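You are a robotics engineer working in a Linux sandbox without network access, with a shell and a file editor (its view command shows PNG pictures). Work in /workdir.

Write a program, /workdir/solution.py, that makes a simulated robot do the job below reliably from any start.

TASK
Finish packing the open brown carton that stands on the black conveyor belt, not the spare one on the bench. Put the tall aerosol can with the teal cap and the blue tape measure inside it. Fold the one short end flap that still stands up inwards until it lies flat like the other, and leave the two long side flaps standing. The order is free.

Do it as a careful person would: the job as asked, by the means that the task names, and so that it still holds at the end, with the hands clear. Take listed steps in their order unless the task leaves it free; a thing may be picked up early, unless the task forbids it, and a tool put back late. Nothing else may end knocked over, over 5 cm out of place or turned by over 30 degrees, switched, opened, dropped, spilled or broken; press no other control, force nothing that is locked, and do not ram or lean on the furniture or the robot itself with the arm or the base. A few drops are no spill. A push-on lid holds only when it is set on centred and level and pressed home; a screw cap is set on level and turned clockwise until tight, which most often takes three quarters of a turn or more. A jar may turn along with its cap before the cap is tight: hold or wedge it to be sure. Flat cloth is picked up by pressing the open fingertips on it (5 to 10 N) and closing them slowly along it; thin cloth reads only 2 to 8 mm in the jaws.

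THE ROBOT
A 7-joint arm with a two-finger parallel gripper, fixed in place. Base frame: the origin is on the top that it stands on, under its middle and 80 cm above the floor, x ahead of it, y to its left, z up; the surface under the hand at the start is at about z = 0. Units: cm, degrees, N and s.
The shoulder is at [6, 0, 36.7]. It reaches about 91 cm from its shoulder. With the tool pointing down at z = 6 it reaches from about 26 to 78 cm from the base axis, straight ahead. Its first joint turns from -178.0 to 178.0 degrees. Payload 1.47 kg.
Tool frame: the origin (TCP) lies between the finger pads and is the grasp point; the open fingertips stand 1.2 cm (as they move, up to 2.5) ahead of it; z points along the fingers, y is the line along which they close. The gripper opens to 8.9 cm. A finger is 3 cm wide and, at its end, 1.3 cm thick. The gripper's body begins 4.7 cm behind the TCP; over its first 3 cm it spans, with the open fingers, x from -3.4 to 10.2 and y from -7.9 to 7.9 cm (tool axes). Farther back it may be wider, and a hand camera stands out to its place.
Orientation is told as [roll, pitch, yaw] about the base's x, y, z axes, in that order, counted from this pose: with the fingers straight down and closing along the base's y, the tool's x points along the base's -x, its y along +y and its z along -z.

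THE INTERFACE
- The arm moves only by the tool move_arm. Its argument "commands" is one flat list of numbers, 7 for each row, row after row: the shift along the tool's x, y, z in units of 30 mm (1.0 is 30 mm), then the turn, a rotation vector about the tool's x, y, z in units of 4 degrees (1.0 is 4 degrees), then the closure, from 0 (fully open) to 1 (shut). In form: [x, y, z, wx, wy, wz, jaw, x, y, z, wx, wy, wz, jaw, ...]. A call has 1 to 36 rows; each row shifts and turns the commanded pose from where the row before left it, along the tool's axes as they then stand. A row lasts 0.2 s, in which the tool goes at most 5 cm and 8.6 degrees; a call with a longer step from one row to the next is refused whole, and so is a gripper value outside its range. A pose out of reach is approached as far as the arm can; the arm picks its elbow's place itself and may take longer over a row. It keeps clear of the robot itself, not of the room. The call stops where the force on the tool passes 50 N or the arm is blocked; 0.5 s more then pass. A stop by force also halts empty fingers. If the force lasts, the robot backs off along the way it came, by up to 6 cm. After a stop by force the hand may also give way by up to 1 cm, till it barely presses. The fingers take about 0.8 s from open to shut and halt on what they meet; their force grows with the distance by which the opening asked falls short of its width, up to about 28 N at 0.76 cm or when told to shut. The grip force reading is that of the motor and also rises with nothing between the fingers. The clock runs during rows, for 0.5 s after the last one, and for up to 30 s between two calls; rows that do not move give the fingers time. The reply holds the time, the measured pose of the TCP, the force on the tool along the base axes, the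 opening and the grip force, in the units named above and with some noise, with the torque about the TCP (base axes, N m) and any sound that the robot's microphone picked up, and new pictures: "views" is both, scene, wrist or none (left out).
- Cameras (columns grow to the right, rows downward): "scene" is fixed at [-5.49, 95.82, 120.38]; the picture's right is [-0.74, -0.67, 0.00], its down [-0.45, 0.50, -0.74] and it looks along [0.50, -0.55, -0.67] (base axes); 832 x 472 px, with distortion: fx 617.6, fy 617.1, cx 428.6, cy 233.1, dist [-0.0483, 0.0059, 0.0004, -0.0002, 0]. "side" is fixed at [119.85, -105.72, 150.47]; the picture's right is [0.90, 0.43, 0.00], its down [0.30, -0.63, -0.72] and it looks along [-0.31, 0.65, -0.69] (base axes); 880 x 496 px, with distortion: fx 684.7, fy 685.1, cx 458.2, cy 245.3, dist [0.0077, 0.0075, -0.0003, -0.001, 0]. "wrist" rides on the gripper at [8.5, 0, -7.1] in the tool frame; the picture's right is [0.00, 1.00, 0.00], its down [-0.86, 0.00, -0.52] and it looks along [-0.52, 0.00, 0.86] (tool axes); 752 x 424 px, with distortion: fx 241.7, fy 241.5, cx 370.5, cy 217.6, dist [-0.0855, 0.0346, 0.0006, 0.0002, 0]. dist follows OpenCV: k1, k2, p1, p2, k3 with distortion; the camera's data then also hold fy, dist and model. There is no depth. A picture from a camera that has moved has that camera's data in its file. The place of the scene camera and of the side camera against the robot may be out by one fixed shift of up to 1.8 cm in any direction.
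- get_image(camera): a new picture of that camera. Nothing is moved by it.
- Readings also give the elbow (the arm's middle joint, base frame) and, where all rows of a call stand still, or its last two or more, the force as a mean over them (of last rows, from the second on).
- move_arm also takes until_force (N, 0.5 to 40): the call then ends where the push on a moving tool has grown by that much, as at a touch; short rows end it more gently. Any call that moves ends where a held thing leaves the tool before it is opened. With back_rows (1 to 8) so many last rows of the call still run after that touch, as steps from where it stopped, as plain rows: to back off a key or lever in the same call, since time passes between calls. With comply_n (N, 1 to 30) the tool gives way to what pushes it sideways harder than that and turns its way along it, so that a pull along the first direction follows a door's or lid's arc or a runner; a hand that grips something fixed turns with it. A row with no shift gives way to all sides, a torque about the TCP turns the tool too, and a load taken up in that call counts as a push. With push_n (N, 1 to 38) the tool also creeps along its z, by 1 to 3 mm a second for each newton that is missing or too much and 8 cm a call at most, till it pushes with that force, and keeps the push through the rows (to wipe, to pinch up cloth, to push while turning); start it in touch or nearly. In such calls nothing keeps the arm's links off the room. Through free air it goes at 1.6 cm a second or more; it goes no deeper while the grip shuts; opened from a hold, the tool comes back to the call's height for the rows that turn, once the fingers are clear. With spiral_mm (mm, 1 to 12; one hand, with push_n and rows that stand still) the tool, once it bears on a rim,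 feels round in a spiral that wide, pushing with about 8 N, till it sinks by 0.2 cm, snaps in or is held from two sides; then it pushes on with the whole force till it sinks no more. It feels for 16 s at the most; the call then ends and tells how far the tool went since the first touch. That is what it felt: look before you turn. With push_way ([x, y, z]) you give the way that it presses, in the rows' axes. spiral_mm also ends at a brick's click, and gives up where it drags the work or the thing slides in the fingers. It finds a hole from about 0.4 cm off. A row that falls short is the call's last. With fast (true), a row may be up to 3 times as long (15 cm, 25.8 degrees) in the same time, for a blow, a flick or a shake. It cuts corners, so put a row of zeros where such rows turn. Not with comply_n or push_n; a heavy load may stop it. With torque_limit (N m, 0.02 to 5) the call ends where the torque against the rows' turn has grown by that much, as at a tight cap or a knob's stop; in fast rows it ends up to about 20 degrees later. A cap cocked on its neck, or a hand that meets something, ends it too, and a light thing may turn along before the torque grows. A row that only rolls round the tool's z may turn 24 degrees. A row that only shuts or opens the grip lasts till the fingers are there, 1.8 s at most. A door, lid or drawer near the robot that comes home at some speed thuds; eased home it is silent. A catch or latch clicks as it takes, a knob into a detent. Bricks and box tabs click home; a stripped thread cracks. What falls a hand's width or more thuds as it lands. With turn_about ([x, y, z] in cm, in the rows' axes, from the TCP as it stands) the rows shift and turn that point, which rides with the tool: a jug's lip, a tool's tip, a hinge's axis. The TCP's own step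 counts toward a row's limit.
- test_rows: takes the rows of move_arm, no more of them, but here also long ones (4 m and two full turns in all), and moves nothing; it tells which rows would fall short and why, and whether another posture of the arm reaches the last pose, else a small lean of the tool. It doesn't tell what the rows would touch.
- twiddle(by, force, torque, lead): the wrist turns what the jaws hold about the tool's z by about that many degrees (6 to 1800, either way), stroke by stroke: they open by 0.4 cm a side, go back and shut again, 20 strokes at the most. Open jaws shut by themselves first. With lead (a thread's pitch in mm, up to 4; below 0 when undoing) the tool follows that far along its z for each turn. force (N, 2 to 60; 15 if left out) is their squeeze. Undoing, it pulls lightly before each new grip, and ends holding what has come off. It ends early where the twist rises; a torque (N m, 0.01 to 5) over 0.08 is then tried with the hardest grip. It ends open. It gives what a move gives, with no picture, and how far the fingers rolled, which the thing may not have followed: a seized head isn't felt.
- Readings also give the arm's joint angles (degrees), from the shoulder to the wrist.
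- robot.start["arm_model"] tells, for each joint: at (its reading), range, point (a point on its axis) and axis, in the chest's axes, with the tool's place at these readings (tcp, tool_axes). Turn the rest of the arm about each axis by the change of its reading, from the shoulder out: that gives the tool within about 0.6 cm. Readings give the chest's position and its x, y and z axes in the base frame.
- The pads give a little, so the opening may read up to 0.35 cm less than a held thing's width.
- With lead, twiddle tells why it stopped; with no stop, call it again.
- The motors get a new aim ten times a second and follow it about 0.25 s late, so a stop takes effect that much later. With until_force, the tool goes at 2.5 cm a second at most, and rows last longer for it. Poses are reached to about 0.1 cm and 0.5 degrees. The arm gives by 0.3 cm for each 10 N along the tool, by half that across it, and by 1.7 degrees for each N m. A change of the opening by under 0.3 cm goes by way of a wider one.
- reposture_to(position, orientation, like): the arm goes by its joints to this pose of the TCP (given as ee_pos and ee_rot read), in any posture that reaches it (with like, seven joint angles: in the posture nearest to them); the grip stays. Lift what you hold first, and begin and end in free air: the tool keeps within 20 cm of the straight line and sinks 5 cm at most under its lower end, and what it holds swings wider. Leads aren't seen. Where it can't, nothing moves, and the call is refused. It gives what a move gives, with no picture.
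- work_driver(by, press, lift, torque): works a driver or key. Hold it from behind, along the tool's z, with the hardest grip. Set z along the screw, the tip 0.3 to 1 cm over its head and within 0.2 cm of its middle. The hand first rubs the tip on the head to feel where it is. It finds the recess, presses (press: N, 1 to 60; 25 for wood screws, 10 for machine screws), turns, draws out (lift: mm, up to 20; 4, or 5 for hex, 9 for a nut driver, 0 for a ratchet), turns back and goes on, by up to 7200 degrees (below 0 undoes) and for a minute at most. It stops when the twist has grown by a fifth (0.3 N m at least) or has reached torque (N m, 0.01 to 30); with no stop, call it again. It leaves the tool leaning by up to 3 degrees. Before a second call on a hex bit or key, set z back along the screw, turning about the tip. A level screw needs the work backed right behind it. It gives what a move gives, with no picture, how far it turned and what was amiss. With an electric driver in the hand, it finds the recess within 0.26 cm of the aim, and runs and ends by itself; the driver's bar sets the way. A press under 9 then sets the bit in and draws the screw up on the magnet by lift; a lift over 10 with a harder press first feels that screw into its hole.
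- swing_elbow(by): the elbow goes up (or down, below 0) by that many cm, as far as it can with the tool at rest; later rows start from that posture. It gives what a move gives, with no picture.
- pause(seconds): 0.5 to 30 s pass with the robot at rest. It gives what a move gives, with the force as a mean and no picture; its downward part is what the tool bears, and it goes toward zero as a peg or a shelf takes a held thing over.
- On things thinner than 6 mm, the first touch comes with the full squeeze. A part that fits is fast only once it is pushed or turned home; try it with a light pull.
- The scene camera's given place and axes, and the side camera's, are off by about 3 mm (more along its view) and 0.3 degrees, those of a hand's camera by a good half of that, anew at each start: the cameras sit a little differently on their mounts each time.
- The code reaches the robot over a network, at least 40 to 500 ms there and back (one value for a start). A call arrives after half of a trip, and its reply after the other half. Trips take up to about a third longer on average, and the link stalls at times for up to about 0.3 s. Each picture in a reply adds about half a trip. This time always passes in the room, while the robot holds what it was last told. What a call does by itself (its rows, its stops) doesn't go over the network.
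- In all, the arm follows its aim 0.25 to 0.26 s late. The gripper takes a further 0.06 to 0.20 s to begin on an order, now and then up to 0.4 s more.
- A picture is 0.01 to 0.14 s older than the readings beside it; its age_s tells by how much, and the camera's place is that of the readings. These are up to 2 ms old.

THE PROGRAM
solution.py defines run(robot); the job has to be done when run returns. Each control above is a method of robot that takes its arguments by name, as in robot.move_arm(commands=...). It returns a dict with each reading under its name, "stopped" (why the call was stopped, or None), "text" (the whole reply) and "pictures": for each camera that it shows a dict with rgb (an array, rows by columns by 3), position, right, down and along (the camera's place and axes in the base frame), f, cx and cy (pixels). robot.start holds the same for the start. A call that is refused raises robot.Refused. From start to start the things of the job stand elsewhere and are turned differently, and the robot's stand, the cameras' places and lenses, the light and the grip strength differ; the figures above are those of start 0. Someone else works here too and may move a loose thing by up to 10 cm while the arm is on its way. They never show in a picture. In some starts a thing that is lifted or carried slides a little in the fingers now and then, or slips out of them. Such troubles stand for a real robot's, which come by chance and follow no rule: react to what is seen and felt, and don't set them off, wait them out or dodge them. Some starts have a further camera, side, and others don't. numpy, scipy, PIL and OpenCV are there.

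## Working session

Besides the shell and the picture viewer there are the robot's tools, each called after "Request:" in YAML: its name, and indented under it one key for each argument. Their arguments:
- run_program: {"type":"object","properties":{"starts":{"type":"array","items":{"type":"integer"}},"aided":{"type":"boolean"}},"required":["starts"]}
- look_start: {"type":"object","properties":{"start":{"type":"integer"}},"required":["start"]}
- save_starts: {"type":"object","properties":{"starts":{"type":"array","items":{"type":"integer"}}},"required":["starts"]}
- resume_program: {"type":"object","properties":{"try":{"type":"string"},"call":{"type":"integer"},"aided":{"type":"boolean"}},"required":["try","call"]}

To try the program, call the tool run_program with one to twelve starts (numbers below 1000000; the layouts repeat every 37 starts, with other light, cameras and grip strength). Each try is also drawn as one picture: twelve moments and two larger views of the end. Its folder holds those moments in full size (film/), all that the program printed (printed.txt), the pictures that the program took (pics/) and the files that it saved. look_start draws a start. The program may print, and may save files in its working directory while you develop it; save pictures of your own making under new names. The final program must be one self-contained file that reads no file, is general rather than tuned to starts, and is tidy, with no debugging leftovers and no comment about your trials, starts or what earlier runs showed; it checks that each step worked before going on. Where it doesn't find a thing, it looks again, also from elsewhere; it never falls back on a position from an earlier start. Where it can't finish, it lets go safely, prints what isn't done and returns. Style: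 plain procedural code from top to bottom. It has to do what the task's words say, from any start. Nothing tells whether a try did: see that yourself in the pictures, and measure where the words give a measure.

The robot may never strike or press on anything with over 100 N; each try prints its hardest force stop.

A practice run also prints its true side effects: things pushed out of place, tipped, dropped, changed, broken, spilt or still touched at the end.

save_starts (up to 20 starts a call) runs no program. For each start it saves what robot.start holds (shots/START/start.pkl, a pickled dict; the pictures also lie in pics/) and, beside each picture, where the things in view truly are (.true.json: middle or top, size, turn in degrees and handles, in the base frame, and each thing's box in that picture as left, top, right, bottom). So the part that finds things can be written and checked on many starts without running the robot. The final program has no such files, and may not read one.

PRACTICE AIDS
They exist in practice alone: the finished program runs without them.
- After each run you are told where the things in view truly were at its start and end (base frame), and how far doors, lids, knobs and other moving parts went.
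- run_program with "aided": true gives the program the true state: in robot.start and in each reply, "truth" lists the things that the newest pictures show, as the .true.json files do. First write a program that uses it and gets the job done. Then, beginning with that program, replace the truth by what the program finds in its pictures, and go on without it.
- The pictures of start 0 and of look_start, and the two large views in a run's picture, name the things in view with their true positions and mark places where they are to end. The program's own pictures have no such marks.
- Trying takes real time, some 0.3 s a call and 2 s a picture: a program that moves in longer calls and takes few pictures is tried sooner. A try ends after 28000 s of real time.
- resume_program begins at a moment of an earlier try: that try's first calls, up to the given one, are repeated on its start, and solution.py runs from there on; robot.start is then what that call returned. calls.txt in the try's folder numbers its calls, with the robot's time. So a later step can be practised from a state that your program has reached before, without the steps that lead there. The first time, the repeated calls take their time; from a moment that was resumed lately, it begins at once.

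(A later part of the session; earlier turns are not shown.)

```bash
cd /workdir; cat > dev/lg.sh <<'E'
#!/bin/bash
# lg.sh RUN [from] [n]
grep -v "fit_carton\|plan_sliding" /workdir/runs/$1/log.txt | sed "s/tape measure/tape/;s/array//g;s/  */ /g;s/stopped in row//;s/the force on the tool ch[a-z]*/force/" | tail -n +${2:-1} | head -${3:-200} | cut -c1-135
E
chmod +x dev/lg.sh; dev/lg.sh 012_start33 1 75; echo; dev/lg.sh 012_start3 1 22; echo;  dev/lg.sh 012_start30 | grep -m8 "tape"; dev/lg.sh 012_start0 | grep -m8 "tape"
```

```text
[21] find_station [] -> True err [-0.1 0.7 0. ] -0.4 44s
[50] find_carton [] -> True at [59.2 -3.8] -179 [-2.4 -1.4 3.8] err 0.3 [0.6 0.6 0.8] 49s
 [50] plan_packing [] -> ('cost -2.2', ([ 0.2, 4.5, 0. , -15.8, 5. , -88.5, 38.9])) 2s
 [50] plan_packing [] -> ('cost -2.3', ([ 5.3, -3.4, 0. , -41.2, -5. , -52.7, 40. ])) 2s
 [50] plan_fold [] -> None 7s
[50] can_work_here [] -> False 11s
 [79] carton_stays [] -> True at [59.2 -3.8] -179 [-2.4 -1.4 3.8] err 0.3 [0.6 0.6 0.8] 7s
 [116] find_carton [] -> True at [46.7 -6.4] 169 [-2.2 -0.7 3.7] err 0.3 [0. 1.3 0.8] 29s
[116] slide_carton [] -> True 89s
 [116] plan_packing [] -> ('cost -4.8', ([ -4.4, -3.9, 0. , -148.2, 0.1, -48. , 24. ])) 2s
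 [116] plan_packing [] -> ('cost -3.1', ([ 4.9, -0.8, 0. , 28.4, -2.8, -13.9, 3.9])) 1s
 [116] plan_fold [] -> ('cost -1.9', ([ 1.5, 9.8, -6.4, 0. , 6.7, 0.3])) 2s
[116] can_work_here [] -> True 5s
 [144] spot_thing ['tape'] -> [[-2.0, -37.0], [41.0, -51.0], [5.0, -18.0], [-32.0, 2.0]] 0s
 [169] fit_thing ['tape', 10, 180] -> 0.522 1s
 [169] fit_thing ['tape', 1, 180] -> 0.653 0s
 [169] find_at ['tape'] -> True at [ -4. -36.4 1. ] up [0. 1. 0.] err [-45.5 14.5 -1.7] 22 WRONG REST 34s
 [175] plan_grasp ['tape'] -> ('cost 6.2', ([106.1, 0. , 0.1])) 1s
 [186] fit_thing ['tape', 4, 20] -> 0.529 0s
 [186] thing_stays ['tape'] -> True at [ -3.2 -36.6 1. ] up [0. 1. 0.] err [-44.7 14.3 -1.7] 22 WRONG REST 3s
 [194] fit_thing ['tape', 4, 20] -> 0.534 0s
 [194] thing_stays ['tape'] -> True at [ -2.8 -36. 1. ] up [0. 1. 0.] err [-44.3 14.9 -1.7] 22 WRONG REST 4s
 [208] pick ['tape'] -> True 44s
 [208] plan_packing [] -> ('cost -4.4', ([ -3.9, -3.1, 0. , -151.1, -3.5, -87.3, 17.5])) 3s
 [225] carton_stays [] -> True at [46.7 -6.4] 169 [-2.2 -0.7 3.7] err 0.3 [0. 1.3 0.8] 28s
 ! t 232.8  5: force at [43.31, 36.46, 38.8] aim [43.4 36.6 6. ] F [0.1, -0.1, -0.9] w 7.24 []
 [234] set_down [] -> False 10s
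 [234] plan_packing [] -> ('cost -4.2', ([ 5.5, 2.4, 0. , -39.4, -13. , 12.6, 29.5])) 2s
 [240] carton_stays [] -> True at [46.7 -6.4] 169 [-2.2 -0.7 3.7] err 0.3 [0. 1.3 1.2] 11s
 ! t 259.3 at [38.76, 26.86, 6.7] aim [38.8 26.9 6.7] F [0.2, 0.0, -0.8] w 7.24 ['heard: thud']
 ! t 261.5  7: force at [38.81, 26.91, 5.57] aim [38.8 26.9 2.7] F [0.0, 0.1, 0.3] w 7.24 []
 [268] set_down [] -> True 34s
 [268] put_in [] -> True 88s
 [276] fit_thing ['tape', 17, 180] -> 0.325 1s
 [276] find_inside ['tape'] -> True at [36.4 26.7 2.4] up [0. 1. 0.] err [-5.1 77.6 -0.3] 22 WRONG REST 12s
[276] pack ['tape'] -> None 213s
 [299] spot_thing ['can'] -> [[67.0, -20.0], [65.0, -39.0]] 0s
 [318] fit_thing ['can', 10, 180] -> 0.737 2s
 [318] fit_thing ['can', 1, 180] -> 0.738 0s
 [318] find_at ['can'] -> True at [ 66.8 -19.9 7.7] up [0. 0. 1.] err [ 0. -0. -0.5] 0 21s
 [324] plan_grasp ['can'] -> ('cost 1.8', ([-0.9, 0. , 0. ])) 1s
 [330] fit_thing ['can', 4, 20] -> 0.877 0s
 [330] thing_stays ['can'] -> True at [ 66.6 -19.8 7.7] up [0. 0. 1.] err [-0.2 0.1 -0.5] 0 3s
 [338] fit_thing ['can', 4, 20] -> 0.922 0s
 [338] thing_stays ['can'] -> True at [ 66.4 -19.7 7.7] up [0. 0. 1.] err [-0.4 0.2 -0.5] 0 4s
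 [350] pick ['can'] -> True 34s
 [350] plan_packing [] -> ('cost -3.3', ([ -3.1, -0.5, 0. , -142.9, 0. , 5.3, 0. ])) 2s
 [359] carton_stays [] -> True at [46.7 -6.4] 169 [-2.2 -0.7 3.7] err 0.4 [0. 1.3 1.2] 19s
 ! t 380.6  8: force at [44.19, 33.93, 15.59] aim [44.2 34. 13. ] F [-0.1, -0.2, -0.7] w 6.5 []
 [388] set_down [] -> True 45s
 [388] put_in [] -> True 65s
 [401] fit_thing ['can', 17, 180] -> 0.774 1s
 [401] find_inside ['can'] -> True at [46.2 33.8 9.6] up [0. 0. 1.] err [ 0.8 0.2 -0.4] 0 19s
[401] pack ['can'] -> None 164s
 [401] plan_fold [] -> ('cost -1.9', ([ 1.4, 9.5, -6.4, -0. , -81.6, 0.5])) 2s
 [417] carton_stays [] -> True at [46.7 -6.4] 169 [-2.2 -0.7 3.7] err 0.4 [0. 1.3 1.2] 11s
 ! t 439.7 at [44.82, 32.14, 27.95] aim [44.8 32.2 28.1] F [-0.1, 0.7, -0.2] w 0.0 ['heard: thud']
 [460] find_carton [] -> True at [46.5 -6.5] 169 [-1.6 -1.5 91.9] err 0.3 [0.6 0.5 1.8] 35s
[460] fold [] -> None 96s
 [476] carton_stays [] -> True at [46.5 -6.5] 169 [-1.6 -1.5 91.9] err 0.3 [0.6 0.5 1.8] 10s
 ! t 492.1  23: force at [40.11, 18.16, 33.88] aim [41.7 19.6 33.9] F [0.2, -0.3, 0.3] w 0.33 []
 [512] find_carton [] -> True at [57.6 -4.1] 179 [-0.8 -1.1 89.3] err 0.3 [ 0.5 0.9 -0.4] 22s
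[512] slide_carton [] -> True 73s
Done: both things are packed and the flap lies flat.

[21] find_station [] -> True err [-0.3 0.2 0. ] -0.0 42s
 ! refused it found no way there; nothing moved from [ 39.4 -35.6 8. 107.2 -9.5 99.1 141.4] to [ 65.1 -34.7 13.7 95.8 -12.5 118.3 138.6
 [28] travel [] -> False 2s
[48] find_carton [] -> True at [53.9 -6.1] -23 [-3.8 -0. 3.1] err 0.1 [-0.8 2. 0.1] 54s
 [48] plan_packing [] -> ('cost -4.4', ([ 4.6, 3. , 0. , 135.8, -6.2, 89.3, 26.3])) 3s
 [48] plan_packing [] -> ('cost -1.4', ([ 0.1, -1.5, 0. , 97.2, -5. , 55.8, 15.6])) 4s
 [48] plan_fold [] -> ('cost -2.0', ([ -0. , 9.8, 146.4, 0. , 34.3, 0.1])) 4s
[48] can_work_here [] -> True 12s
 [78] spot_thing ['tape'] -> [[-8.0, -43.0], [46.0, -40.0], [-27.0, -2.0], [24.0, -36.0]] 0s
 [97] fit_thing ['tape', 10, 180] -> 0.425 1s
 [97] fit_thing ['tape', 1, 180] -> 0.579 0s
 [97] find_at ['tape'] -> True at [ -8.7 -41.2 1.5] up [0. 1. 0.] err [-55.6 0. -1.2] -30 WRONG REST 30s
 [102] plan_grasp ['tape'] -> ('cost 6.0', ([110.8, 8.4, 2.2])) 1s
 [106] fit_thing ['tape', 4, 20] -> 0.538 0s
 [106] thing_stays ['tape'] -> False at [ -8.7 -41.2 1.5] up [0. 1. 0.] err [-55.6 0. -1.2] -30 WRONG REST 3s
 [106] pick ['tape'] -> False 11s
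 [127] fit_thing ['tape', 10, 180] -> 0.487 1s
 [127] fit_thing ['tape', 1, 180] -> 0.618 0s
 [127] find_at ['tape'] -> True at [ -8.2 -41. 0.7] up [0. 1. 0.] err [-55.1 0.2 -2. ] -30 WRONG REST 28s
 [132] plan_grasp ['tape'] -> ('cost 5.9', ([109.3, 6.6, 0. ])) 1s
 [136] fit_thing ['tape', 4, 20] -> 0.547 0s
 [136] thing_stays ['tape'] -> False at [ -8.2 -41. 0.7] up [0. 1. 0.] err [-55.1 0.2 -2. ] -30 WRONG REST 3s

 [124] spot_thing ['tape'] -> [[52.0, -13.0], [19.0, 20.0], [42.0, 7.0], [101.0, 22.0]] 0s
 [142] fit_thing ['tape', 10, 180] -> 0.634 1s
 [142] fit_thing ['tape', 1, 180] -> 0.625 0s
 [142] find_at ['tape'] -> True at [ 54.3 -13.6 3.1] up [0. 0. 1.] err [-0.1 0.1 -0.2] -1 29s
 [150] plan_grasp ['tape'] -> ('cost 1.4', ([-105.3, -16.6, 0. ])) 1s
 [160] fit_thing ['tape', 4, 20] -> 0.694 0s
 [160] thing_stays ['tape'] -> False at [ 54.3 -13.6 3.1] up [0. 0. 1.] err [-0.1 0.1 -0.2] -1 2s
 [160] pick ['tape'] -> False 20s
 [134] spot_thing ['tape'] -> [[19.0, 20.0], [70.0, -10.0], [38.0, 31.0], [37.0, 11.0]] 0s
 [152] fit_thing ['tape', 10, 180] -> 0.553 1s
 [152] fit_thing ['tape', 1, 180] -> 0.636 0s
 [152] find_at ['tape'] -> True at [16.5 21.6 1.1] up [0. 1. 0.] err [-56.7 31.7 -2.2] -88 WRONG REST 30s
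 [160] plan_grasp ['tape'] -> ('cost 15.2', ([-17.4, -50. , 0. ])) 1s
 [167] fit_thing ['tape', 4, 20] -> 0.675 0s
 [167] thing_stays ['tape'] -> False at [16.5 21.6 1.1] up [0. 1. 0.] err [-56.7 31.7 -2.2] -88 WRONG REST 3s
 [167] pick ['tape'] -> False 16s
```

```bash
cd /workdir; ls; ls runs; wc -l src/*.py dev/*.py; cat src/p0_head.py
```

```text
dev
m
pics
runs
shots
solution.py
src
start0
003_start3
004_start3
005_start0
006_start5
007_start5
008_start30
009_start0
009_start3
010_start1
010_start10
010_start12
010_start2
010_start20
010_start23
010_start30
010_start33
010_start34
010_start4
010_start6
010_start9
011_start0
011_start3
011_start34
012_start0
012_start3
012_start30
012_start33
    74 src/p0_head.py
   268 src/p1_geo.py
   108 src/p2_move.py
   110 src/p3_see.py
   162 src/p3b_find.py
   174 src/p3c_things.py
   303 src/p4_work.py
    50 src/p5_run.py
    55 dev/aided.py
    15 dev/body.py
    13 dev/cam.py
    48 dev/carve.py
    26 dev/deep.py
    58 dev/ex.py
    86 dev/fake.py
    57 dev/fitcaps.py
    31 dev/kin.py
    23 dev/lib.py
    14 dev/mont.py
    16 dev/over.py
    27 dev/room.py
    30 dev/shots.py
    11 dev/t1.py
    22 dev/t2.py
    14 dev/t3.py
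    27 dev/t4.py
    22 dev/t5.py
    11 dev/tab.py
    71 dev/trace.py
    22 dev/truth.py
     9 dev/v1.py
    26 dev/v2.py
     8 dev/v3.py
    19 dev/v4.py
  2010 total
"""Pack the carton on the conveyor: put in the tape measure and the can, fold the standing end flap.

Units are cm and degrees. A frame or pose is a pair (position, axes) in the robot's base frame.
The dict `cell` holds the robot, its latest readings and what has been seen of the room.
"""
import cv2
import numpy as np
from numpy.linalg import norm
from scipy.ndimage import distance_transform_edt, map_coordinates
from scipy.spatial.transform import Rotation

RANDOM = np.random.default_rng(0)
UP = np.array([0.0, 0.0, 1.0])
DOWNWARD = np.diag([-1.0, 1.0, -1.0])
BASE = (np.zeros(3), np.eye(3))


# The arm: offset and twist before each joint, and the part of the joints' ranges that is used.
LINKS = [((6, 0, 36.7), 0), ((0, 0, 0), -90), ((0, -29.3, 0), 90), ((5.25, 0, 0), 90),
         ((7.75, -34.25, 0), 90), ((0, 0, 0), 90), ((7.6, 9.7, 0), -90)]
SHOULDER = np.array(LINKS[0][0], float)
JOINT_MIN = np.array([-155.0, -100, -155, 40, -155, -70, -158])
JOINT_MAX = np.array([155.0, 105, 155, 160, 155, 145, 158])
FULL_OPENING = 8.9
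CAMERA_IN_HAND = np.array([8.5, 0, -7.1])

# Its shape, as capsules: link (7 is the tool frame), the two ends, radius. Then its plate, column and mast.
CAPSULES = [
    (2, (0, 0, -10), (1.6, 2, -1.4), 4.5), (2, (5, 2.4, 0), (5.2, -2.6, 0), 4.6),
    (3, (0, 0, 7), (6.4, -7.5, 7), 4.5), (3, (7.8, -8, 0), (7.8, -18, 0), 4.4),
    (4, (0, 0, -17.4), (0, 2, -14), 4.1), (4, (0, 2, -14), (0, 6.7, -5.5), 3.7),
    (4, (0, 6.7, -5.5), (0, 6, 0), 3.6), (4, (0, 1, -12), (0, 3, -3), 3.3),
    (5, (0, 0, -1), (0, 0, 2), 4.1), (5, (0, 0, 1), (7.6, -0.5, 0), 3.9),
    (5, (7.6, 0, 0), (7.6, 10, 0), 3.9), (5, (2.5, 2.3, 0.5), (6.6, 5, 0.5), 3.6),
    (7, (0, -2, -12.4), (0, -2.2, -7.8), 3.3), (7, (0, 2, -12.4), (0, 2.2, -7.8), 3.3),
    (7, (-1.8, -3.4, -6.2), (-1.8, 3.4, -6.2), 1.6), (7, (1.8, -3.4, -6.2), (1.8, 3.4, -6.2), 1.6),
    (7, (4.5, 0, -12), (7.5, 0, -9.5), 1.5), (7, (9.2, 0, -8.3), (9.2, 0, -8.3), 2.3),
    (7, (-4, 0, -8.3), (-4, 0, -10.5), 2.3)]
STAND = [((0, 4, 4), (16, 19, 4)), ((6, 0, 20), (5, 5, 20)), ((-12, 18, 60), (4, 4, 60))]

# The carton, with x from the standing end flap to the folded one.
# Its flaps (left, right, standing end, folded end): middle of the hinge, inward heading, half length.
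FLAPS = [((0, 11.8, 25.6), -90, 17.8), ((0, -11.8, 25.6), 90, 17.8),
         ((-17.8, 0, 25.2), 0, 11.6), ((17.8, 0, 25.2), 180, 11.6)]
END_FLAP = 2
FLAP_WIDTH = 11.5
CARTON_FLOOR = 0.8

# Half sizes of the things to pack. The can's z runs up to its cap; the tape measure's y is its thin way.
HALF = {"tape measure": np.array([3.6, 1.6, 3.35]), "can": np.array([3.3, 3.3, 8.8])}
RESTS = {"tape measure": [np.eye(3), np.array([[1.0, 0, 0], [0, 0, -1], [0, 1, 0]])],
         "can": [np.eye(3), np.array([[0.0, 0, 1], [0, 1, 0], [-1, 0, 0]])]}

# The packing station, with x along the belt and z up from the belt's top. Boxes are middle and half size.
BELT_X, FRAME_Y = (-11.0, 89.0), 23.5
BENCH_Z, BENCH_FRONT = -0.6, -71.0
TENSIONERS = [((-0.5, y, 0), (8.5, 2.7, 1)) for y in (-22, 22)]
PANEL = ((65, -34.5, 3.5), (23.5, 10, 4.5))
SPARE_CARTON = ((-43, 7, 18), (19.5, 14, 19.5))
MACHINE = [((40, 50, 60), (55, 9, 80)), ((120, 0, 60), (32.5, 60, 80))]
FOLDING_ARM = ((79.7, 0, 57), (14, 4, 3.1), -39)
GOODS_HEIGHT = 18.0

# The coloured controls on its panel, by which the station is recognised.
CONTROLS = [("red", (47, -31, 7)), ("blue", (55, -31, 7)), ("green", (46.5, -39.5, 6.7)), ("red", (52, -39.5, 6.7)),
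            ("blue", (57.5, -39.5, 6.7)), ("yellow", (68.5, -39.5, 6.7)), ("red", (80.3, -38.2, 11)),
            ("teal", (76, -28.8, 5.5))]

# The grid of 1 cm cells over the bench, in the base frame, on which loose goods are mapped.
GRID_CORNER, GRID_SIZE = np.array([-70, -110, 1]), (190, 220, 30)

# Colours: hue, spread of the hue and least saturation, in differences of the channels' logarithms.
COLOURS = {"brown": (1, 13, 0.34), "red": (-29, 11, 0.45), "yellow": (23, 9, 0.5), "green": (107, 20, 0.3),
           "teal": (154, 13, 0.4), "blue": (184, 16, 0.35)}
```

```bash
cd /workdir; cat src/p1_geo.py src/p2_move.py
```

```text
# ---------------------------------------------------------------- geometry

def turn(axis, degrees):
    """Rotation matrices about the x (0), y (1) or z (2) axis, for one angle or an array of them."""
    angle = np.radians(degrees)
    i, j = (axis + 1) % 3, (axis + 2) % 3
    matrix = np.zeros(np.shape(angle) + (3, 3))
    matrix[..., axis, axis] = 1
    matrix[..., i, i] = matrix[..., j, j] = np.cos(angle)
    matrix[..., j, i] = np.sin(angle)
    matrix[..., i, j] = -np.sin(angle)
    return matrix


def apply(rotation, vector):
    return (rotation @ np.asarray(vector, float)[..., None])[..., 0]


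def vec(x, y, z):
    return np.stack(np.broadcast_arrays(x, y, z), -1).astype(float)


def wrap(degrees):
    return (degrees + 180) % 360 - 180


def heading(vector):
    return np.degrees(np.arctan2(vector[..., 1], vector[..., 0]))


def bearing(point):
    return heading(point - SHOULDER)


def reach(point):
    return norm((point - SHOULDER)[..., :2], axis=-1)


def tip_over(lean, toward):
    """The rotation that swings a downward direction by `lean` toward a heading."""
    return turn(2, toward) @ turn(1, -lean) @ turn(2, -toward)


def hand(yaw, lean=0.0, toward=0.0):
    """Fingers down with the hand's camera on the side `yaw`, then leaned to point `toward` a heading."""
    return tip_over(lean, toward) @ turn(2, yaw + 180) @ DOWNWARD


def to_world(frame, points):
    return frame[0] + np.asarray(points, float) @ frame[1].T


def to_local(frame, points):
    return (np.asarray(points, float) - frame[0]) @ frame[1]


def compose(frame, inner):
    return frame[0] + apply(frame[1], inner[0]), frame[1] @ inner[1]


def invert(frame):
    return -frame[0] @ frame[1], frame[1].T


def box(frame, middle, half, axes=np.eye(3)):
    return *compose(frame, (middle, axes)), np.array(half, float)


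def distance_to_boxes(points, boxes):
    """From each point to the nearest box: 10 at the most, and below 0 inside one."""
    flat = np.ones((4, points[..., 0].size), np.float32)
    flat[:3] = np.moveaxis(points, -1, 0).reshape(3, -1)
    nearest = np.full(flat.shape[1], 10, np.float32)
    for middle, axes, half in boxes:
        beyond = np.abs(np.float32(np.c_[axes.T, -middle @ axes]) @ flat)
        beyond -= np.float32(half)[:, None]
        near = np.flatnonzero(beyond.max(0) < nearest)
        beyond = beyond[:, near]
        nearest[near] = np.minimum(nearest[near], norm(beyond.clip(0), axis=0) + beyond.max(0).clip(None, 0))
    return nearest.reshape(points.shape[:-1])


def extent(name, axes, direction):
    """How far a thing with these axes reaches from its middle in a direction."""
    along = np.abs(apply(np.swapaxes(axes, -1, -2), direction))
    if name == "can":
        return HALF[name][0] * norm(along[..., :2], axis=-1) + HALF[name][2] * along[..., 2]
    return along @ HALF[name]


def flap_frame(carton, flap):
    """On the middle of a flap's hinge: x inward while it stands, y along the hinge, z up the flap."""
    hinge, inward, _ = FLAPS[flap]
    return compose(carton["frame"], (hinge, turn(2, inward) @ turn(1, carton["tilts"][..., flap])))


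def carton_boxes(carton, flaps=range(4)):
    walls = [box(carton["frame"], (x, y, z / 2), (0.25, length, z / 2), turn(2, inward))
             for (x, y, z), inward, length in FLAPS]
    return walls + [box(flap_frame(carton, flap), (0, 0, FLAP_WIDTH / 2), (0.25, FLAPS[flap][2], FLAP_WIDTH / 2))
                    for flap in flaps]


def fixture_boxes(cell):
    """All that stands on the bench and is to be left alone."""
    station = cell["station"]
    return ([box(BASE, *part) for part in STAND] + [box(station, *FOLDING_ARM[:2], turn(1, FOLDING_ARM[2]))]
            + [box(station, *part) for part in [PANEL, SPARE_CARTON] + MACHINE])


def obstacles(cell, but=None, flaps=range(4)):
    """Boxes round all that is known, leaving out one thing."""
    boxes = [box(frame, (0, 0, 0), HALF[name]) for name, frame in cell["things"].items() if name != but]
    return boxes + fixture_boxes(cell) + carton_boxes(cell["carton"], flaps)


def keep_out(cell):
    """Boxes that the arm keeps out of on its way. What is low or far counts as taken until it has been seen."""
    if cell["station"] is None:
        ring = [box((SHOULDER, turn(2, angle)), (74, 0, 0), (10, 40, 90)) for angle in range(-90, 91, 45)]
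        return ring + [box(BASE, (60, 0, 0), (45, 90, 40)), box(BASE, (-30, 0, 60), (16, 90, 60))]
    goods = box(cell["station"], (0, 0, BENCH_Z), (200, 200, GOODS_HEIGHT))
    if cell["carton"] is None:
        return fixture_boxes(cell) + [goods, box(cell["station"], (50, 0, 19), (40, 34, 19))]
    return obstacles(cell, but=cell["held"] and cell["held"][0]) + [goods]


def distance_to_goods(cell, points):
    """From each point to the nearest cell of the grid that has not been seen to be free."""
    return map_coordinates(cell["room"], np.moveaxis(points - GRID_CORNER, -1, 0), order=1, mode="nearest")


# ---------------------------------------------------------------- arm model and planning

def link_frames(joints):
    """Origins and axes of the seven links and the tool, for an array of postures."""
    angles = np.array(joints, float)
    angles[..., 3] = 180 - angles[..., 3]
    axes = np.broadcast_to(np.eye(3), angles.shape[:-1] + (3, 3))
    origin, origins, frames = 0, [], []
    for i, (offset, twist) in enumerate(LINKS):
        origin = origin + axes @ np.array(offset, float)
        axes = axes @ turn(0, twist) @ turn(2, angles[..., i])
        origins.append(origin)
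        frames.append(axes)
    return np.stack(origins + [origin + 15 * axes[..., 2]], -2), np.stack(frames + [axes], -3)


def tool_pose(joints):
    origins, frames = link_frames(joints)
    return origins[..., 7, :], frames[..., 7, :, :]


def solve_arm(joints, position, rotation, steps):
    """Least joint motion to the poses, which is how the arm itself follows rows. Also gives the miss."""
    for _ in range(steps):
        origins, frames = link_frames(joints)
        error = rotation @ frames[:, 7].swapaxes(1, 2)
        twist = (error - error.swapaxes(1, 2))[:, [2, 0, 1], [1, 2, 0]]
        twist /= np.sqrt(np.maximum(1 + np.trace(error, axis1=1, axis2=2), 1e-6))[:, None]
        miss = np.concatenate([position - origins[:, 7], 30 * twist], 1)
        axes = frames[:, :7, :, 2] * np.array([1, 1, 1, -1, 1, 1, 1])[:, None]
        jacobian = np.concatenate([np.cross(axes, origins[:, 7:] - origins[:, :7]), 30 * axes], 2)
        damped = jacobian.swapaxes(1, 2) @ jacobian + np.eye(6)
        change = np.degrees(jacobian @ np.linalg.solve(damped, miss[..., None]))[..., 0]
        joints = joints + change * np.minimum(1, 25 / (np.abs(change).max(1, keepdims=True) + 1e-9))
    return joints, norm(miss, axis=1)


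def thing_capsules(name):
    if name == "can":
        return [((0, 0, -5.6), (0, 0, 5.6), 3.4)]
    return [((-1.9, 0, z), (1.9, 0, z), 1.9) for z in (-1.6, 0, 1.6)]


def spheres(capsules):
    """Rows of link, centre and radius that cover these capsules."""
    rows = []
    for link, a, b, radius in capsules:
        count = 1 + int(np.ceil(norm(np.subtract(a, b)) / max(0.75 * radius, 1.2)))
        rows += [(link, *centre, radius) for centre in np.linspace(a, b, count)]
    return np.array(rows)


def body_spheres(opening, held=None):
    """Spheres round the arm, the fingers at this opening, and a held thing (its name and its frame in the hand)."""
    capsules = list(CAPSULES)
    ahead = np.sqrt(5.5 ** 2 - (opening / 2 - 0.9) ** 2) - 4.2
    for side in (-1, 1):
        pad = side * (opening / 2 + 0.65)
        capsules.append((7, (0, side * 3.5, -9), (0, pad + side * 1.55, ahead - 4.9), 1.6))
        capsules += [(7, (x, pad + side * 0.7, ahead - 3), (x, pad, ahead + 0.4), 0.85) for x in (-0.7, 0.7)]
    if held:
        capsules += [(7, *to_world(held[1], [a, b]), radius) for a, b, radius in thing_capsules(held[0])]
    return spheres(capsules)


def sphere_centres(joints, body):
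    origins, frames = link_frames(joints)
    weights = np.zeros((8, 4, len(body)), np.float32)
    weights[body[:, 0].astype(int), :, np.arange(len(body))] = np.c_[body[:, 1:4], np.ones(len(body))]
    links = np.moveaxis(np.concatenate([frames, origins[..., None]], -1), -2, 0).astype(np.float32)
    centres = links.reshape(-1, 32) @ weights.reshape(32, -1)
    return np.moveaxis(centres.reshape(links.shape[:-2] + (len(body),)), 0, -1)


def clearance(joints, body, boxes):
    """Least gap between the arm and the boxes, for each posture."""
    return (distance_to_boxes(sphere_centres(joints, body), boxes) - body[:, 4]).min(-1)


def search(cost_of, low, high, broods=5, rounds=12, size=120):
    """The choices between `low` and `high` that cost least, bred from some broods of random trials, and their cost."""
    low, high = np.array(low, float), np.array(high, float)
    best = RANDOM.uniform(low, high, (broods * size, len(low)))
    best[0] = (low + high) / 2
    costs = np.concatenate([cost_of(trials) for trials in np.split(best, broods)])
    for part in np.linspace(0, 1, rounds):
        order = np.argsort(costs)[:int(size * (0.25 - 0.19 * part))]
        best, costs = best[order], costs[order]
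        parent, one, other = best[(len(best) * RANDOM.random((3, size)) ** [[1.6], [1], [1]]).astype(int)]
        scale = 0.12 * 0.1 ** part * 0.2 ** RANDOM.random((size, 1))
        change = (one - other) * RANDOM.random((size, 1)) ** 2 + RANDOM.normal(size=parent.shape) * scale * (high - low)
        trials = np.clip(parent + change, low, high)
        best, costs = np.vstack([best, trials]), np.append(costs, cost_of(trials))
    return best[costs.argmin()], costs.min()


def follow(positions, rotations, swivel):
    """Postures along paths of tool poses, begun with the elbow swivelled so far, and how badly each path fits."""
    azimuth, zero = bearing(positions[:, 0]), np.zeros(len(positions))
    pointing = apply(turn(2, -azimuth), rotations[:, 0, :, 2])
    pitch = np.degrees(np.arctan2(pointing[:, 0], -pointing[:, 2]))
    joints = np.stack([azimuth + swivel, zero + 25, -1.1 * swivel, zero + 75, zero, 80 - pitch, zero], 1)
    joints[:, 6] = heading((tool_pose(joints)[1].swapaxes(1, 2) @ rotations[:, 0])[:, :, 0])
    postures, misfit = [], 0
    for k in range(positions.shape[1]):
        joints, miss = solve_arm(joints, positions[:, k], rotations[:, k], 3 if k else 9)
        overrun = np.maximum(JOINT_MIN - joints, joints - JOINT_MAX).clip(0).max(1)
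        misfit = np.maximum(misfit, np.maximum(miss - 0.5, 0) + 0.1 * overrun)
        postures.append(joints)
    return np.stack(postures, 1), misfit


def plan(path_of, rate, low, high, **effort):
    """The best path of the tool for choices between `low` and `high`, or None where the arm can take none.

    path_of(*choices) gives the tool's poses, and rate(postures, *choices) a cost and a shortfall (above 0 is unfit).
    """
    def judge(trials):
        positions, rotations = path_of(*trials[:, :-1].T[..., None])
        rotations = np.broadcast_to(rotations, positions.shape + (3,))
        postures, misfit = follow(positions, rotations, trials[:, -1])
        cost, shortfall = rate(postures, *trials[:, :-1].T)
        shortfall = np.maximum(shortfall, 0) + misfit
        strain = 0.004 * np.abs(trials[:, -1]) + 0.03 * (55 - postures[..., 3].min(1)).clip(0)
        return cost + strain + 20 * shortfall + 2 * (shortfall > 0), shortfall, positions, rotations, postures

    for _ in range(3):
        choices, _ = search(lambda trials: judge(trials)[0], [*low, -65], [*high, 65], **effort)
        cost, shortfall, positions, rotations, postures = (part[0] for part in judge(choices[None]))
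        if shortfall <= 0:
            return {"cost": cost, "choices": choices[:-1], "path": list(zip(positions, rotations)), "postures": postures}
        if shortfall > 2:
            break
    return None


# ---------------------------------------------------------------- moving the arm

def note(cell, reply, aim=None):
    """Keep a reply's readings. Tells whether the tool got to its aim, still holding what it held."""
    rotation = Rotation.from_euler("xyz", reply["ee_rot"], degrees=True).as_matrix() @ DOWNWARD
    cell["pose"] = np.array(reply["ee_pos"], float), rotation
    cell["joints"] = np.array(reply["joint angles"], float)
    cell["width"] = reply["width"]
    arrived = aim is not None and not reply["stopped"] and norm(cell["pose"][0] - aim[0]) < 0.7
    cell["aim"] = aim if arrived else cell["pose"]
    if cell["held"] and cell["width"] < 2:
        print(f"The {cell['held'][0]} slipped out of the fingers.")
        cell["held"] = None
        return False
    return arrived


def move(cell, path, step=3.0, **options):
    """Take the tool through these poses in straight lines. Tells whether it got to the last one."""
    poses = [cell["aim"]]
    for position, rotation in path:
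        start, axes = poses[-1]
        twist = Rotation.from_matrix(axes.T @ rotation).as_rotvec()
        count = 1 + int(max(norm(position - start), np.degrees(norm(twist)) / 2) / step)
        poses += [(start + (position - start) * part, axes @ Rotation.from_rotvec(twist * part).as_matrix())
                  for part in np.arange(1, count + 1) / count]
    for first in range(0, len(poses) - 1, 36):
        part, rows = poses[first:first + 37], []
        for before, after in zip(part, part[1:]):
            shift, twist = compose(invert(before), after)
            rows += [*(shift / 3), *(Rotation.from_matrix(twist).as_rotvec(degrees=True) / 4), cell["jaw"]]
        if not note(cell, cell["robot"].move_arm(commands=[float(x) for x in rows], **options), part[-1]):
            return False
    return True


def set_opening(cell, opening):
    cell["jaw"] = float(np.clip(1 - opening / FULL_OPENING, 0, 1))
    note(cell, cell["robot"].move_arm(commands=[0, 0, 0, 0, 0, 0, cell["jaw"]] * 3), cell["aim"])


def route(cell, goal):
    """Postures on a clear way to a goal posture: straight in the joints, or bowed round what is in the way."""
    start, boxes = cell["joints"], keep_out(cell)
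    body = body_spheres(min(cell["width"], FULL_OPENING), cell["held"])
    part = np.linspace(0, 1, 21)[:, None]
    ends = clearance(np.array([start, goal]), body, boxes) - 0.3
    wanted = np.minimum(4.5, np.minimum(ends[0] + 15 * part, ends[1] + 15 * (1 - part)))[:, 0]

    def way(bows):
        return start + (goal - start) * part + np.sin(np.pi * part) * bows[:, None]

    def lack(bows):
        postures = way(bows)
        overrun = np.maximum(JOINT_MIN - 12 - postures, postures - JOINT_MAX - 12).clip(0).max((1, 2))
        return (wanted - clearance(postures, body, boxes)).max(1).clip(0) + 0.1 * overrun

    bow = np.zeros(7)
    if lack(bow[None])[0] > 0:
        span = np.array([40, 60, 30, 60, 40, 50, 40])
        bow, _ = search(lambda bows: 50 * lack(bows) + norm(bows, axis=1), -span, span, 3, 8, 80)
    return way(bow[None])[0] if lack(bow[None])[0] < 1.5 else None


def travel(cell, goal):
    """Go to a posture through free air, in hops short enough for the arm to keep to the way."""
    way = route(cell, goal)
    if way is None:
        return False
    swing = np.abs(np.diff(way, axis=0) * [1, 1, 1, 1, 0.7, 0.7, 0.3]).max(1).sum()
    for k in np.linspace(0, len(way) - 1, min(int(swing / 25), 9) + 2)[1:].round().astype(int):
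        position, rotation = tool_pose(way[k])
        angles = Rotation.from_matrix(rotation @ DOWNWARD).as_euler("xyz", degrees=True)
        try:
            reply = cell["robot"].reposture_to(position=position.tolist(), orientation=angles.tolist(),
                                               like=way[k].tolist())
        except cell["robot"].Refused:
            return False
        if not note(cell, reply, (position, rotation)):
            return False
    body = spheres(CAPSULES[2:])
    return norm(sphere_centres(cell["joints"], body) - sphere_centres(goal, body), axis=1).max() < 5


def aim_camera(cell, target, eye):
    """Point the hand's camera at a target from as near to `eye` as the arm gets."""
    boxes, body = keep_out(cell), body_spheres(FULL_OPENING, cell["held"])
    sight = target - eye
    slant, distance = np.degrees(np.arctan2(norm(sight[:2]), -sight[2])), norm(sight)

    def path_of(spin, swing, tilt, away, offset):
        facing = tip_over(slant + tilt, heading(sight) + swing) @ hand(bearing(eye) + spin)
        rotation = facing @ turn(1, offset)
        return target - facing[..., 2] * away[..., None] - apply(rotation, CAMERA_IN_HAND), rotation

    def rate(postures, *choices):
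        position, rotation = path_of(*choices)
        astray = norm(position + apply(rotation, CAMERA_IN_HAND) - eye, axis=1)
        effort = (np.abs(postures[:, 0] - cell["joints"]) * [1, 1, 1, 1, 1, 1, 0.5]).sum(1)
        return 0.3 * astray + 0.006 * effort, 4.5 - clearance(postures, body, boxes)[:, 0]

    for _ in range(3):
        way = plan(path_of, rate, [-180, -90, -30, 0.7 * distance, 12], [180, 90, 45, 1.7 * distance, 36], rounds=8)
        if way and travel(cell, way["postures"][0]):
            return True
    return False
```

```bash
cd /workdir; cat src/p3_see.py src/p3c_things.py
```

```text
# ---------------------------------------------------------------- pictures

def ramp(value, low, high):
    return np.clip((value - low) / (high - low), 0, 1).astype(np.float32)


def blur(image, pixels):
    return cv2.GaussianBlur(np.float32(image), (0, 0), pixels)


def make_view(cell, picture):
    """A picture without its distortion and colour cast, as maps of colours; the robot and its load are masked."""
    lens = np.array([[picture["f"], 0, picture["cx"]], [0, picture.get("fy", picture["f"]), picture["cy"]], [0, 0, 1]])
    distortion = np.array(picture.get("dist", np.zeros(5)), float)
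    rgb = cv2.undistort(picture["rgb"], lens, distortion)
    seen = cv2.undistort(np.ones(rgb.shape[:2], np.float32), lens, distortion) > 0.99
    grey = (rgb.min(2) > 55) & (rgb.max(2) < 245)
    balance = np.median(rgb[grey] / rgb[grey].mean(1, keepdims=True), 0) if grey.any() else 1
    red, green, blue = np.moveaxis(np.log(blur(rgb, 0.7) / np.float32(balance) + 4), 2, 0)
    tint = red - blue + 1.15j * (green - (red + blue) / 2)
    view = {"frame": (np.array(picture["position"], float), np.array([picture[k] for k in ("right", "down", "along")]).T),
            "lens": lens, "light": (red + green + blue) / 3, "tint": tint, "rgb": rgb}
    for colour, (hue, spread, least) in COLOURS.items():
        off = np.abs(wrap(np.angle(tint, deg=True) - hue))
        view[colour] = ramp(off, 1.3 * spread, 0.7 * spread) * ramp(np.abs(tint), 0.7 * least, 1.3 * least)
    view["slopes"] = np.gradient(view["light"])
    body = body_spheres(min(cell["width"], FULL_OPENING), cell["held"])
    view["open"] = seen & ~hidden_by_spheres(view, sphere_centres(cell["joints"], body), body[:, 4] + 0.25)
    return view


def hidden_by_spheres(view, centres, radii):
    height, width = view["light"].shape
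    u, v = np.meshgrid(np.arange(0, width, 4) + 1.5, np.arange(0, height, 4) + 1.5)
    rays = vec(u, v, 1) @ np.linalg.inv(view["lens"]).T
    centres = to_local(view["frame"], centres)
    clear = (centres ** 2).sum(1) - radii ** 2
    along = np.float32(rays / norm(rays, axis=2, keepdims=True)) @ np.float32(centres[clear > 1].T)
    hidden = np.float32((along > np.sqrt(clear[clear > 1])).any(2))
    return cv2.resize(hidden, (width, height)) > 0


def look(cell, camera="wrist"):
    cell["robot"].pause(seconds=0.5)
    reply = cell["robot"].get_image(camera=camera)
    return make_view(cell, reply["pictures"][camera])


def look_from(cell, target, eyes):
    """The hand's views of a target from those of the eyes that the arm gets near."""
    return [look(cell) for eye in eyes if aim_camera(cell, target, eye)]


def look_from_afar(cell):
    return [look(cell, camera) for camera in cell["robot"].start["pictures"] if camera != "wrist"]


def project(view, points):
    """Pixels of points; far outside the picture for what is behind the camera."""
    pixels = to_local(view["frame"], points) @ view["lens"].T
    depth = pixels[..., 2:]
    return np.where(depth > 1, pixels[..., :2] / np.maximum(depth, 1), -1e5).astype(np.float32)


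def sample(view, image, points):
    """An image's values at points of the room; 0 outside the picture."""
    pixels = project(view, points)
    return map_coordinates(np.float32(image), pixels.reshape(-1, 2).T[::-1], order=1).reshape(pixels.shape[:-1])


def outlines(view, parts, scale=1.0, corner=0):
    """Pixel outlines of convex parts (each an array of points), as cv2 draws them with 4 bits of fraction."""
    pixels = [project(view, part) for part in parts]
    return [(np.int32(16 * ((part - corner + 0.5) * scale - 0.5)), part[..., 0] > -1e5) for part in pixels]


def paint(mask, shapes, trial=...):
    for pixels, ahead in shapes:
        pixels = pixels[trial][ahead[trial]]
        if len(pixels) > 2:
            cv2.fillConvexPoly(mask, cv2.convexHull(pixels), 1, cv2.LINE_8, 4)
    return mask


def silhouette(view, parts):
    return paint(np.zeros(view["open"].shape, np.uint8), outlines(view, parts)) > 0


def coverage(view, weights, parts, scale=1.0):
    """For each trial, the sum of the weights within the silhouette of its convex parts (trials by points by 3)."""
    left, top, width, height = cv2.boundingRect(np.uint8(weights != 0))
    if min(width, height) * scale < 2:
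        return np.zeros(len(parts[0]))
    weights = cv2.resize(np.float32(weights[top:top + height, left:left + width]), None, None, scale, scale, cv2.INTER_AREA)
    shapes = outlines(view, parts, scale, (left, top))
    masks = (paint(np.zeros(weights.shape, np.float32), shapes, trial) for trial in range(len(parts[0])))
    return np.array([np.vdot(mask, weights) for mask in masks]) / scale ** 2


def placed(frames, points):
    return frames[0][..., None, :] + points @ np.swapaxes(frames[1], -1, -2)


def box_points(middle, half, count=2):
    """Points on a box's edges."""
    steps = np.linspace(-1, 1, count)
    grid = vec(*np.meshgrid(steps, steps, steps)).reshape(-1, 3)
    return np.array(middle) + grid[(np.abs(grid) == 1).sum(1) > 1] * half


# ---------------------------------------------------------------- finding the things to pack

def stands_on_end(name, axes):
    return name == "can" and abs(axes[2, 2]) > 0.7


def thing_parts(name, frames, eye):
    """Convex parts of a thing in these frames, each with the cue that marks it in a picture. The main part is first."""
    angles = np.radians(np.arange(0, 360, 22.5))
    cos, sin = np.cos(angles), np.sin(angles)
    if name == "can":
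        rims = [vec(3.3 * cos, 3.3 * sin, z) for z in (8.8, 0.3, -8.8)]
        return {"teal": placed(frames, np.vstack(rims[:2])), "odd": placed(frames, np.vstack(rims[1:]))}
    case = [vec(3.4 * cos, y, np.where(sin < -0.1, -3.35, 3.3 * sin)) for y in (-1.5, 1.5)]
    side = np.sign(((eye - frames[0]) * frames[1][..., 1]).sum(-1))[..., None]
    return {"dark": placed(frames, np.vstack(case)), "blue": placed(frames, vec(2.6 * cos, 1.55 * side, 2.6 * sin))}


def cues(view, region):
    """Maps of what marks the things, set against the ground that fills most of a region of the picture."""
    ground = region if region.any() else ~region
    darker = np.median(view["light"][ground]) - view["light"]
    bluer = np.median(view["tint"].real[ground]) - view["tint"].real
    dark = np.maximum(ramp(darker, 0.3, 0.75) * (1 - view["brown"]), ramp(bluer, 0.25, 0.55)) * (1 - view["teal"])
    return {"dark": dark, "odd": np.maximum(dark, ramp(-darker, 0.1, 0.4)), "teal": view["teal"], "blue": view["blue"]}


def likeness(views, marks, name, frame):
    """How much more a thing's outline is filled with its cue than what lies round it. The tape measure must show blue."""
    filled, blue = [], []
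    for view, mark in zip(views, marks):
        cue, points = next(iter(thing_parts(name, frame, view["frame"][0]).items()))
        inner, outer = (silhouette(view, [points + (points - points.mean(0)) * more]) for more in (0, 0.7))
        inside, around = inner & view["open"], outer & ~inner & view["open"]
        if inside.sum() > 0.6 * inner.sum() and around.any():
            filled.append(mark[cue][inside].mean() - mark[cue][around].mean())
            blue.append(mark["blue"][inside].mean())
    if not filled:
        return 0.0
    return np.mean(filled) * (1 if name == "can" else ramp(np.mean(blue), 0, 0.04))


def fit_thing(views, name, guesses, shift, spin, rise=0.0):
    """The likeness and frame of a thing where it fits the views best, within these spans of the guessed frames."""
    around = box_points(guesses[0][0], HALF[name].max() + 3 + np.array([shift, shift, -3]))
    regions = [silhouette(view, [around]) & view["open"] for view in views]
    marks = [cues(view, region) for view, region in zip(views, regions)]
    weights = []
    for view, region, mark in zip(views, regions, marks):
        rim = (blur(view["light"], 2.5) - view["light"]).clip(-0.25, 0.25) * (1 - view["brown"])
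        votes = {"teal": mark["teal"] - 0.5, "odd": 0.2 * (mark["odd"] - 0.4),
                 "dark": 0.6 * (mark["dark"] - 0.5) + 4 * rim, "blue": blur(mark["blue"], 1) - 0.3}
        weights.append({cue: vote * region * norm(view["frame"][0] - guesses[0][0]) ** 2 for cue, vote in votes.items()})
    fits = []
    for origin, axes in guesses:
        def frames(dx, dy, dz, yaw):
            return origin + vec(dx, dy, dz), turn(2, yaw) @ axes

        def cost_of(trials):
            return -sum(coverage(view, weight[cue], [points]) for view, weight in zip(views, weights)
                        for cue, points in thing_parts(name, frames(*trials.T), view["frame"][0]).items())

        span = np.array([shift, shift, rise, 0 if stands_on_end(name, axes) else spin])
        best, cost = search(cost_of, -span, span, 3 + int(shift), 12, 60)
        fits.append((cost, frames(*best)))
    frame = min(fits, key=lambda fit: fit[0])[1]
    return likeness(views, marks, name, frame), frame


def rests_at(name, spot):
    """Frames of a thing that stands or lies at a spot on the ground."""
    return [(spot + extent(name, axes, UP) * UP, axes) for axes in RESTS[name]]


def spot_thing(cell, views, name):
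    """Spots on the bench and the belt where the views hint at a thing, the likeliest first."""
    station = cell["station"]
    ground = to_world(station, vec(*np.meshgrid(np.arange(-60, BELT_X[1]), np.arange(BENCH_FRONT - 3, FRAME_Y)), BENCH_Z))
    strip = to_world(station, box_points((20, -55, 0), (60, 15, 0), 9))
    marks = [cues(view, silhouette(view, [strip]) & view["open"]) for view in views]
    clear = [view["open"] * (1 - view["brown"]) for view in views]

    def seen(cue, height):
        points = ground + height * UP
        votes = sum(sample(view, mark[cue] * part, points) for view, mark, part in zip(views, marks, clear))
        return votes / np.maximum(sum(sample(view, part, points) for view, part in zip(views, clear)), 1.5)

    if name == "can":
        score = np.maximum(blur(seen("teal", 13), 2), 0.7 * blur(seen("teal", 3.3), 2))
    else:
        dark, blue = seen("dark", 3), blur(seen("blue", 3), 2)
        score = ((blur(dark, 1.5) - blur(dark, 5)).clip(0) + 0.3 * np.minimum(blue, 0.4)) * ramp(blue, 0, 0.03)
    score *= (distance_to_boxes(ground, [box(station, *PANEL)]) > 1) & (reach(ground) < 100)
    peaks = (score == cv2.dilate(score, np.ones((13, 13), np.uint8))) & (score > 0.08)
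    return list(ground[peaks][np.argsort(-score[peaks])][:4])


def map_goods(cell, views, name):
    """Mark as free those cells round a thing through which the views show plain ground."""
    frame = cell["things"][name]
    index = np.clip(np.int32(frame[0] - GRID_CORNER), 0, np.array(GRID_SIZE) - 1)
    patch = tuple(slice(max(i - 24, 0), min(i + 25, size)) for i, size in zip(index[:2], GRID_SIZE))
    cells = np.moveaxis(np.mgrid[patch + (slice(0, GRID_SIZE[2]),)], 0, -1) + GRID_CORNER
    plain = 0
    for view in views:
        own = silhouette(view, [to_world(frame, box_points((0, 0, 0), HALF[name] + 0.3))])
        ground = silhouette(view, [box_points(frame[0], (10, 10, 0))]) & ~own
        brighter = view["light"] - np.median(view["light"][ground if ground.any() else ~ground])
        busy = (brighter > 0.25) | (np.abs(view["tint"]) > 0.3) | (blur(np.hypot(*view["slopes"]), 1.5) > 0.05)
        busy = cv2.morphologyEx(np.uint8(busy & ~own), cv2.MORPH_CLOSE, np.ones((11, 11), np.uint8))
        plain = plain + sample(view, view["open"] & (busy == 0), cells)
    cell["free"][patch] = plain > 0.7
    cell["free"][..., int(GOODS_HEIGHT):] = True
    cell["room"] = distance_transform_edt(cell["free"]) - 0.5


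def find_at(cell, name, spot):
    """Look at a spot from three sides for a thing, and map the goods round it."""
    for _ in range(2):
        target = spot + HALF[name][2] * UP
        eyes = to_world((target, turn(2, bearing(spot))), [(0, -18, 32), (0, 18, 32), (-20, 0, 32)])
        views = look_from(cell, target, eyes)
        like, frame = fit_thing(views, name, rests_at(name, spot), 10, 180, 1.5) if len(views) > 1 else (0, None)
        if like < 0.35:
            return False
        if norm((frame[0] - spot)[:2]) < 6:
            break
        spot = np.append(frame[0][:2], spot[2])
    cell["things"][name] = fit_thing(views, name, [frame], 1, 180, 0.5)[1]
    map_goods(cell, views, name)
    return True


def find_inside(cell, name):
    """Look for a thing through the carton's opening."""
    frame = cell["carton"]["frame"]
    opening = to_world(frame, box_points((-5.7, 0, 25.2), (11, 10.8, 0), 4))
    views = look_from(cell, to_world(frame, (-3, 0, 0)), to_world(frame, [(-11, 0, 54), (-2, 0, 54)]))
    for view in views:
        view["open"] &= silhouette(view, [opening])
    if views:
        like, found = fit_thing(views, name, rests_at(name, to_world(frame, (0, 0, CARTON_FLOOR))), 17, 180)
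        if like > 0.2:
            cell["things"][name] = found
    return bool(views) and like > 0.2


def find_thing(cell, name):
    """Look where the thing was last, in the carton if it has been handled, and then all over the bench and the belt."""
    station, inside = cell["station"], is_inside(cell, name)
    last = cell["things"].pop(name, None)
    if last and not inside and find_at(cell, name, np.append(last[0][:2], station[0][2] + BENCH_Z)):
        return True
    if last and find_inside(cell, name):
        return True
    for targets in ([(-15, -55), (35, -55)], [(-25, -20), (15, -15), (55, -15), (60, -50), (10, -45)]):
        views = look_from_afar(cell)
        for target in to_world(station, vec(*np.transpose(targets), 0)):
            views += look_from(cell, target, [target + turn(2, bearing(target)) @ [50 - min(reach(target), 80), 0, 110] / 2])
        if any(find_at(cell, name, spot) for spot in spot_thing(cell, views, name)):
            return True
    return False


def thing_stays(cell, name):
    """See from where the hand is that a thing is still in its place, and note its place more exactly."""
    known = cell["things"][name]
    like, frame = fit_thing([look(cell)], name, [known], 4, 20)
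    if like < 0.3 or norm(frame[0] - known[0]) > 1.5:
        return False
    cell["things"][name] = frame
    return True
```

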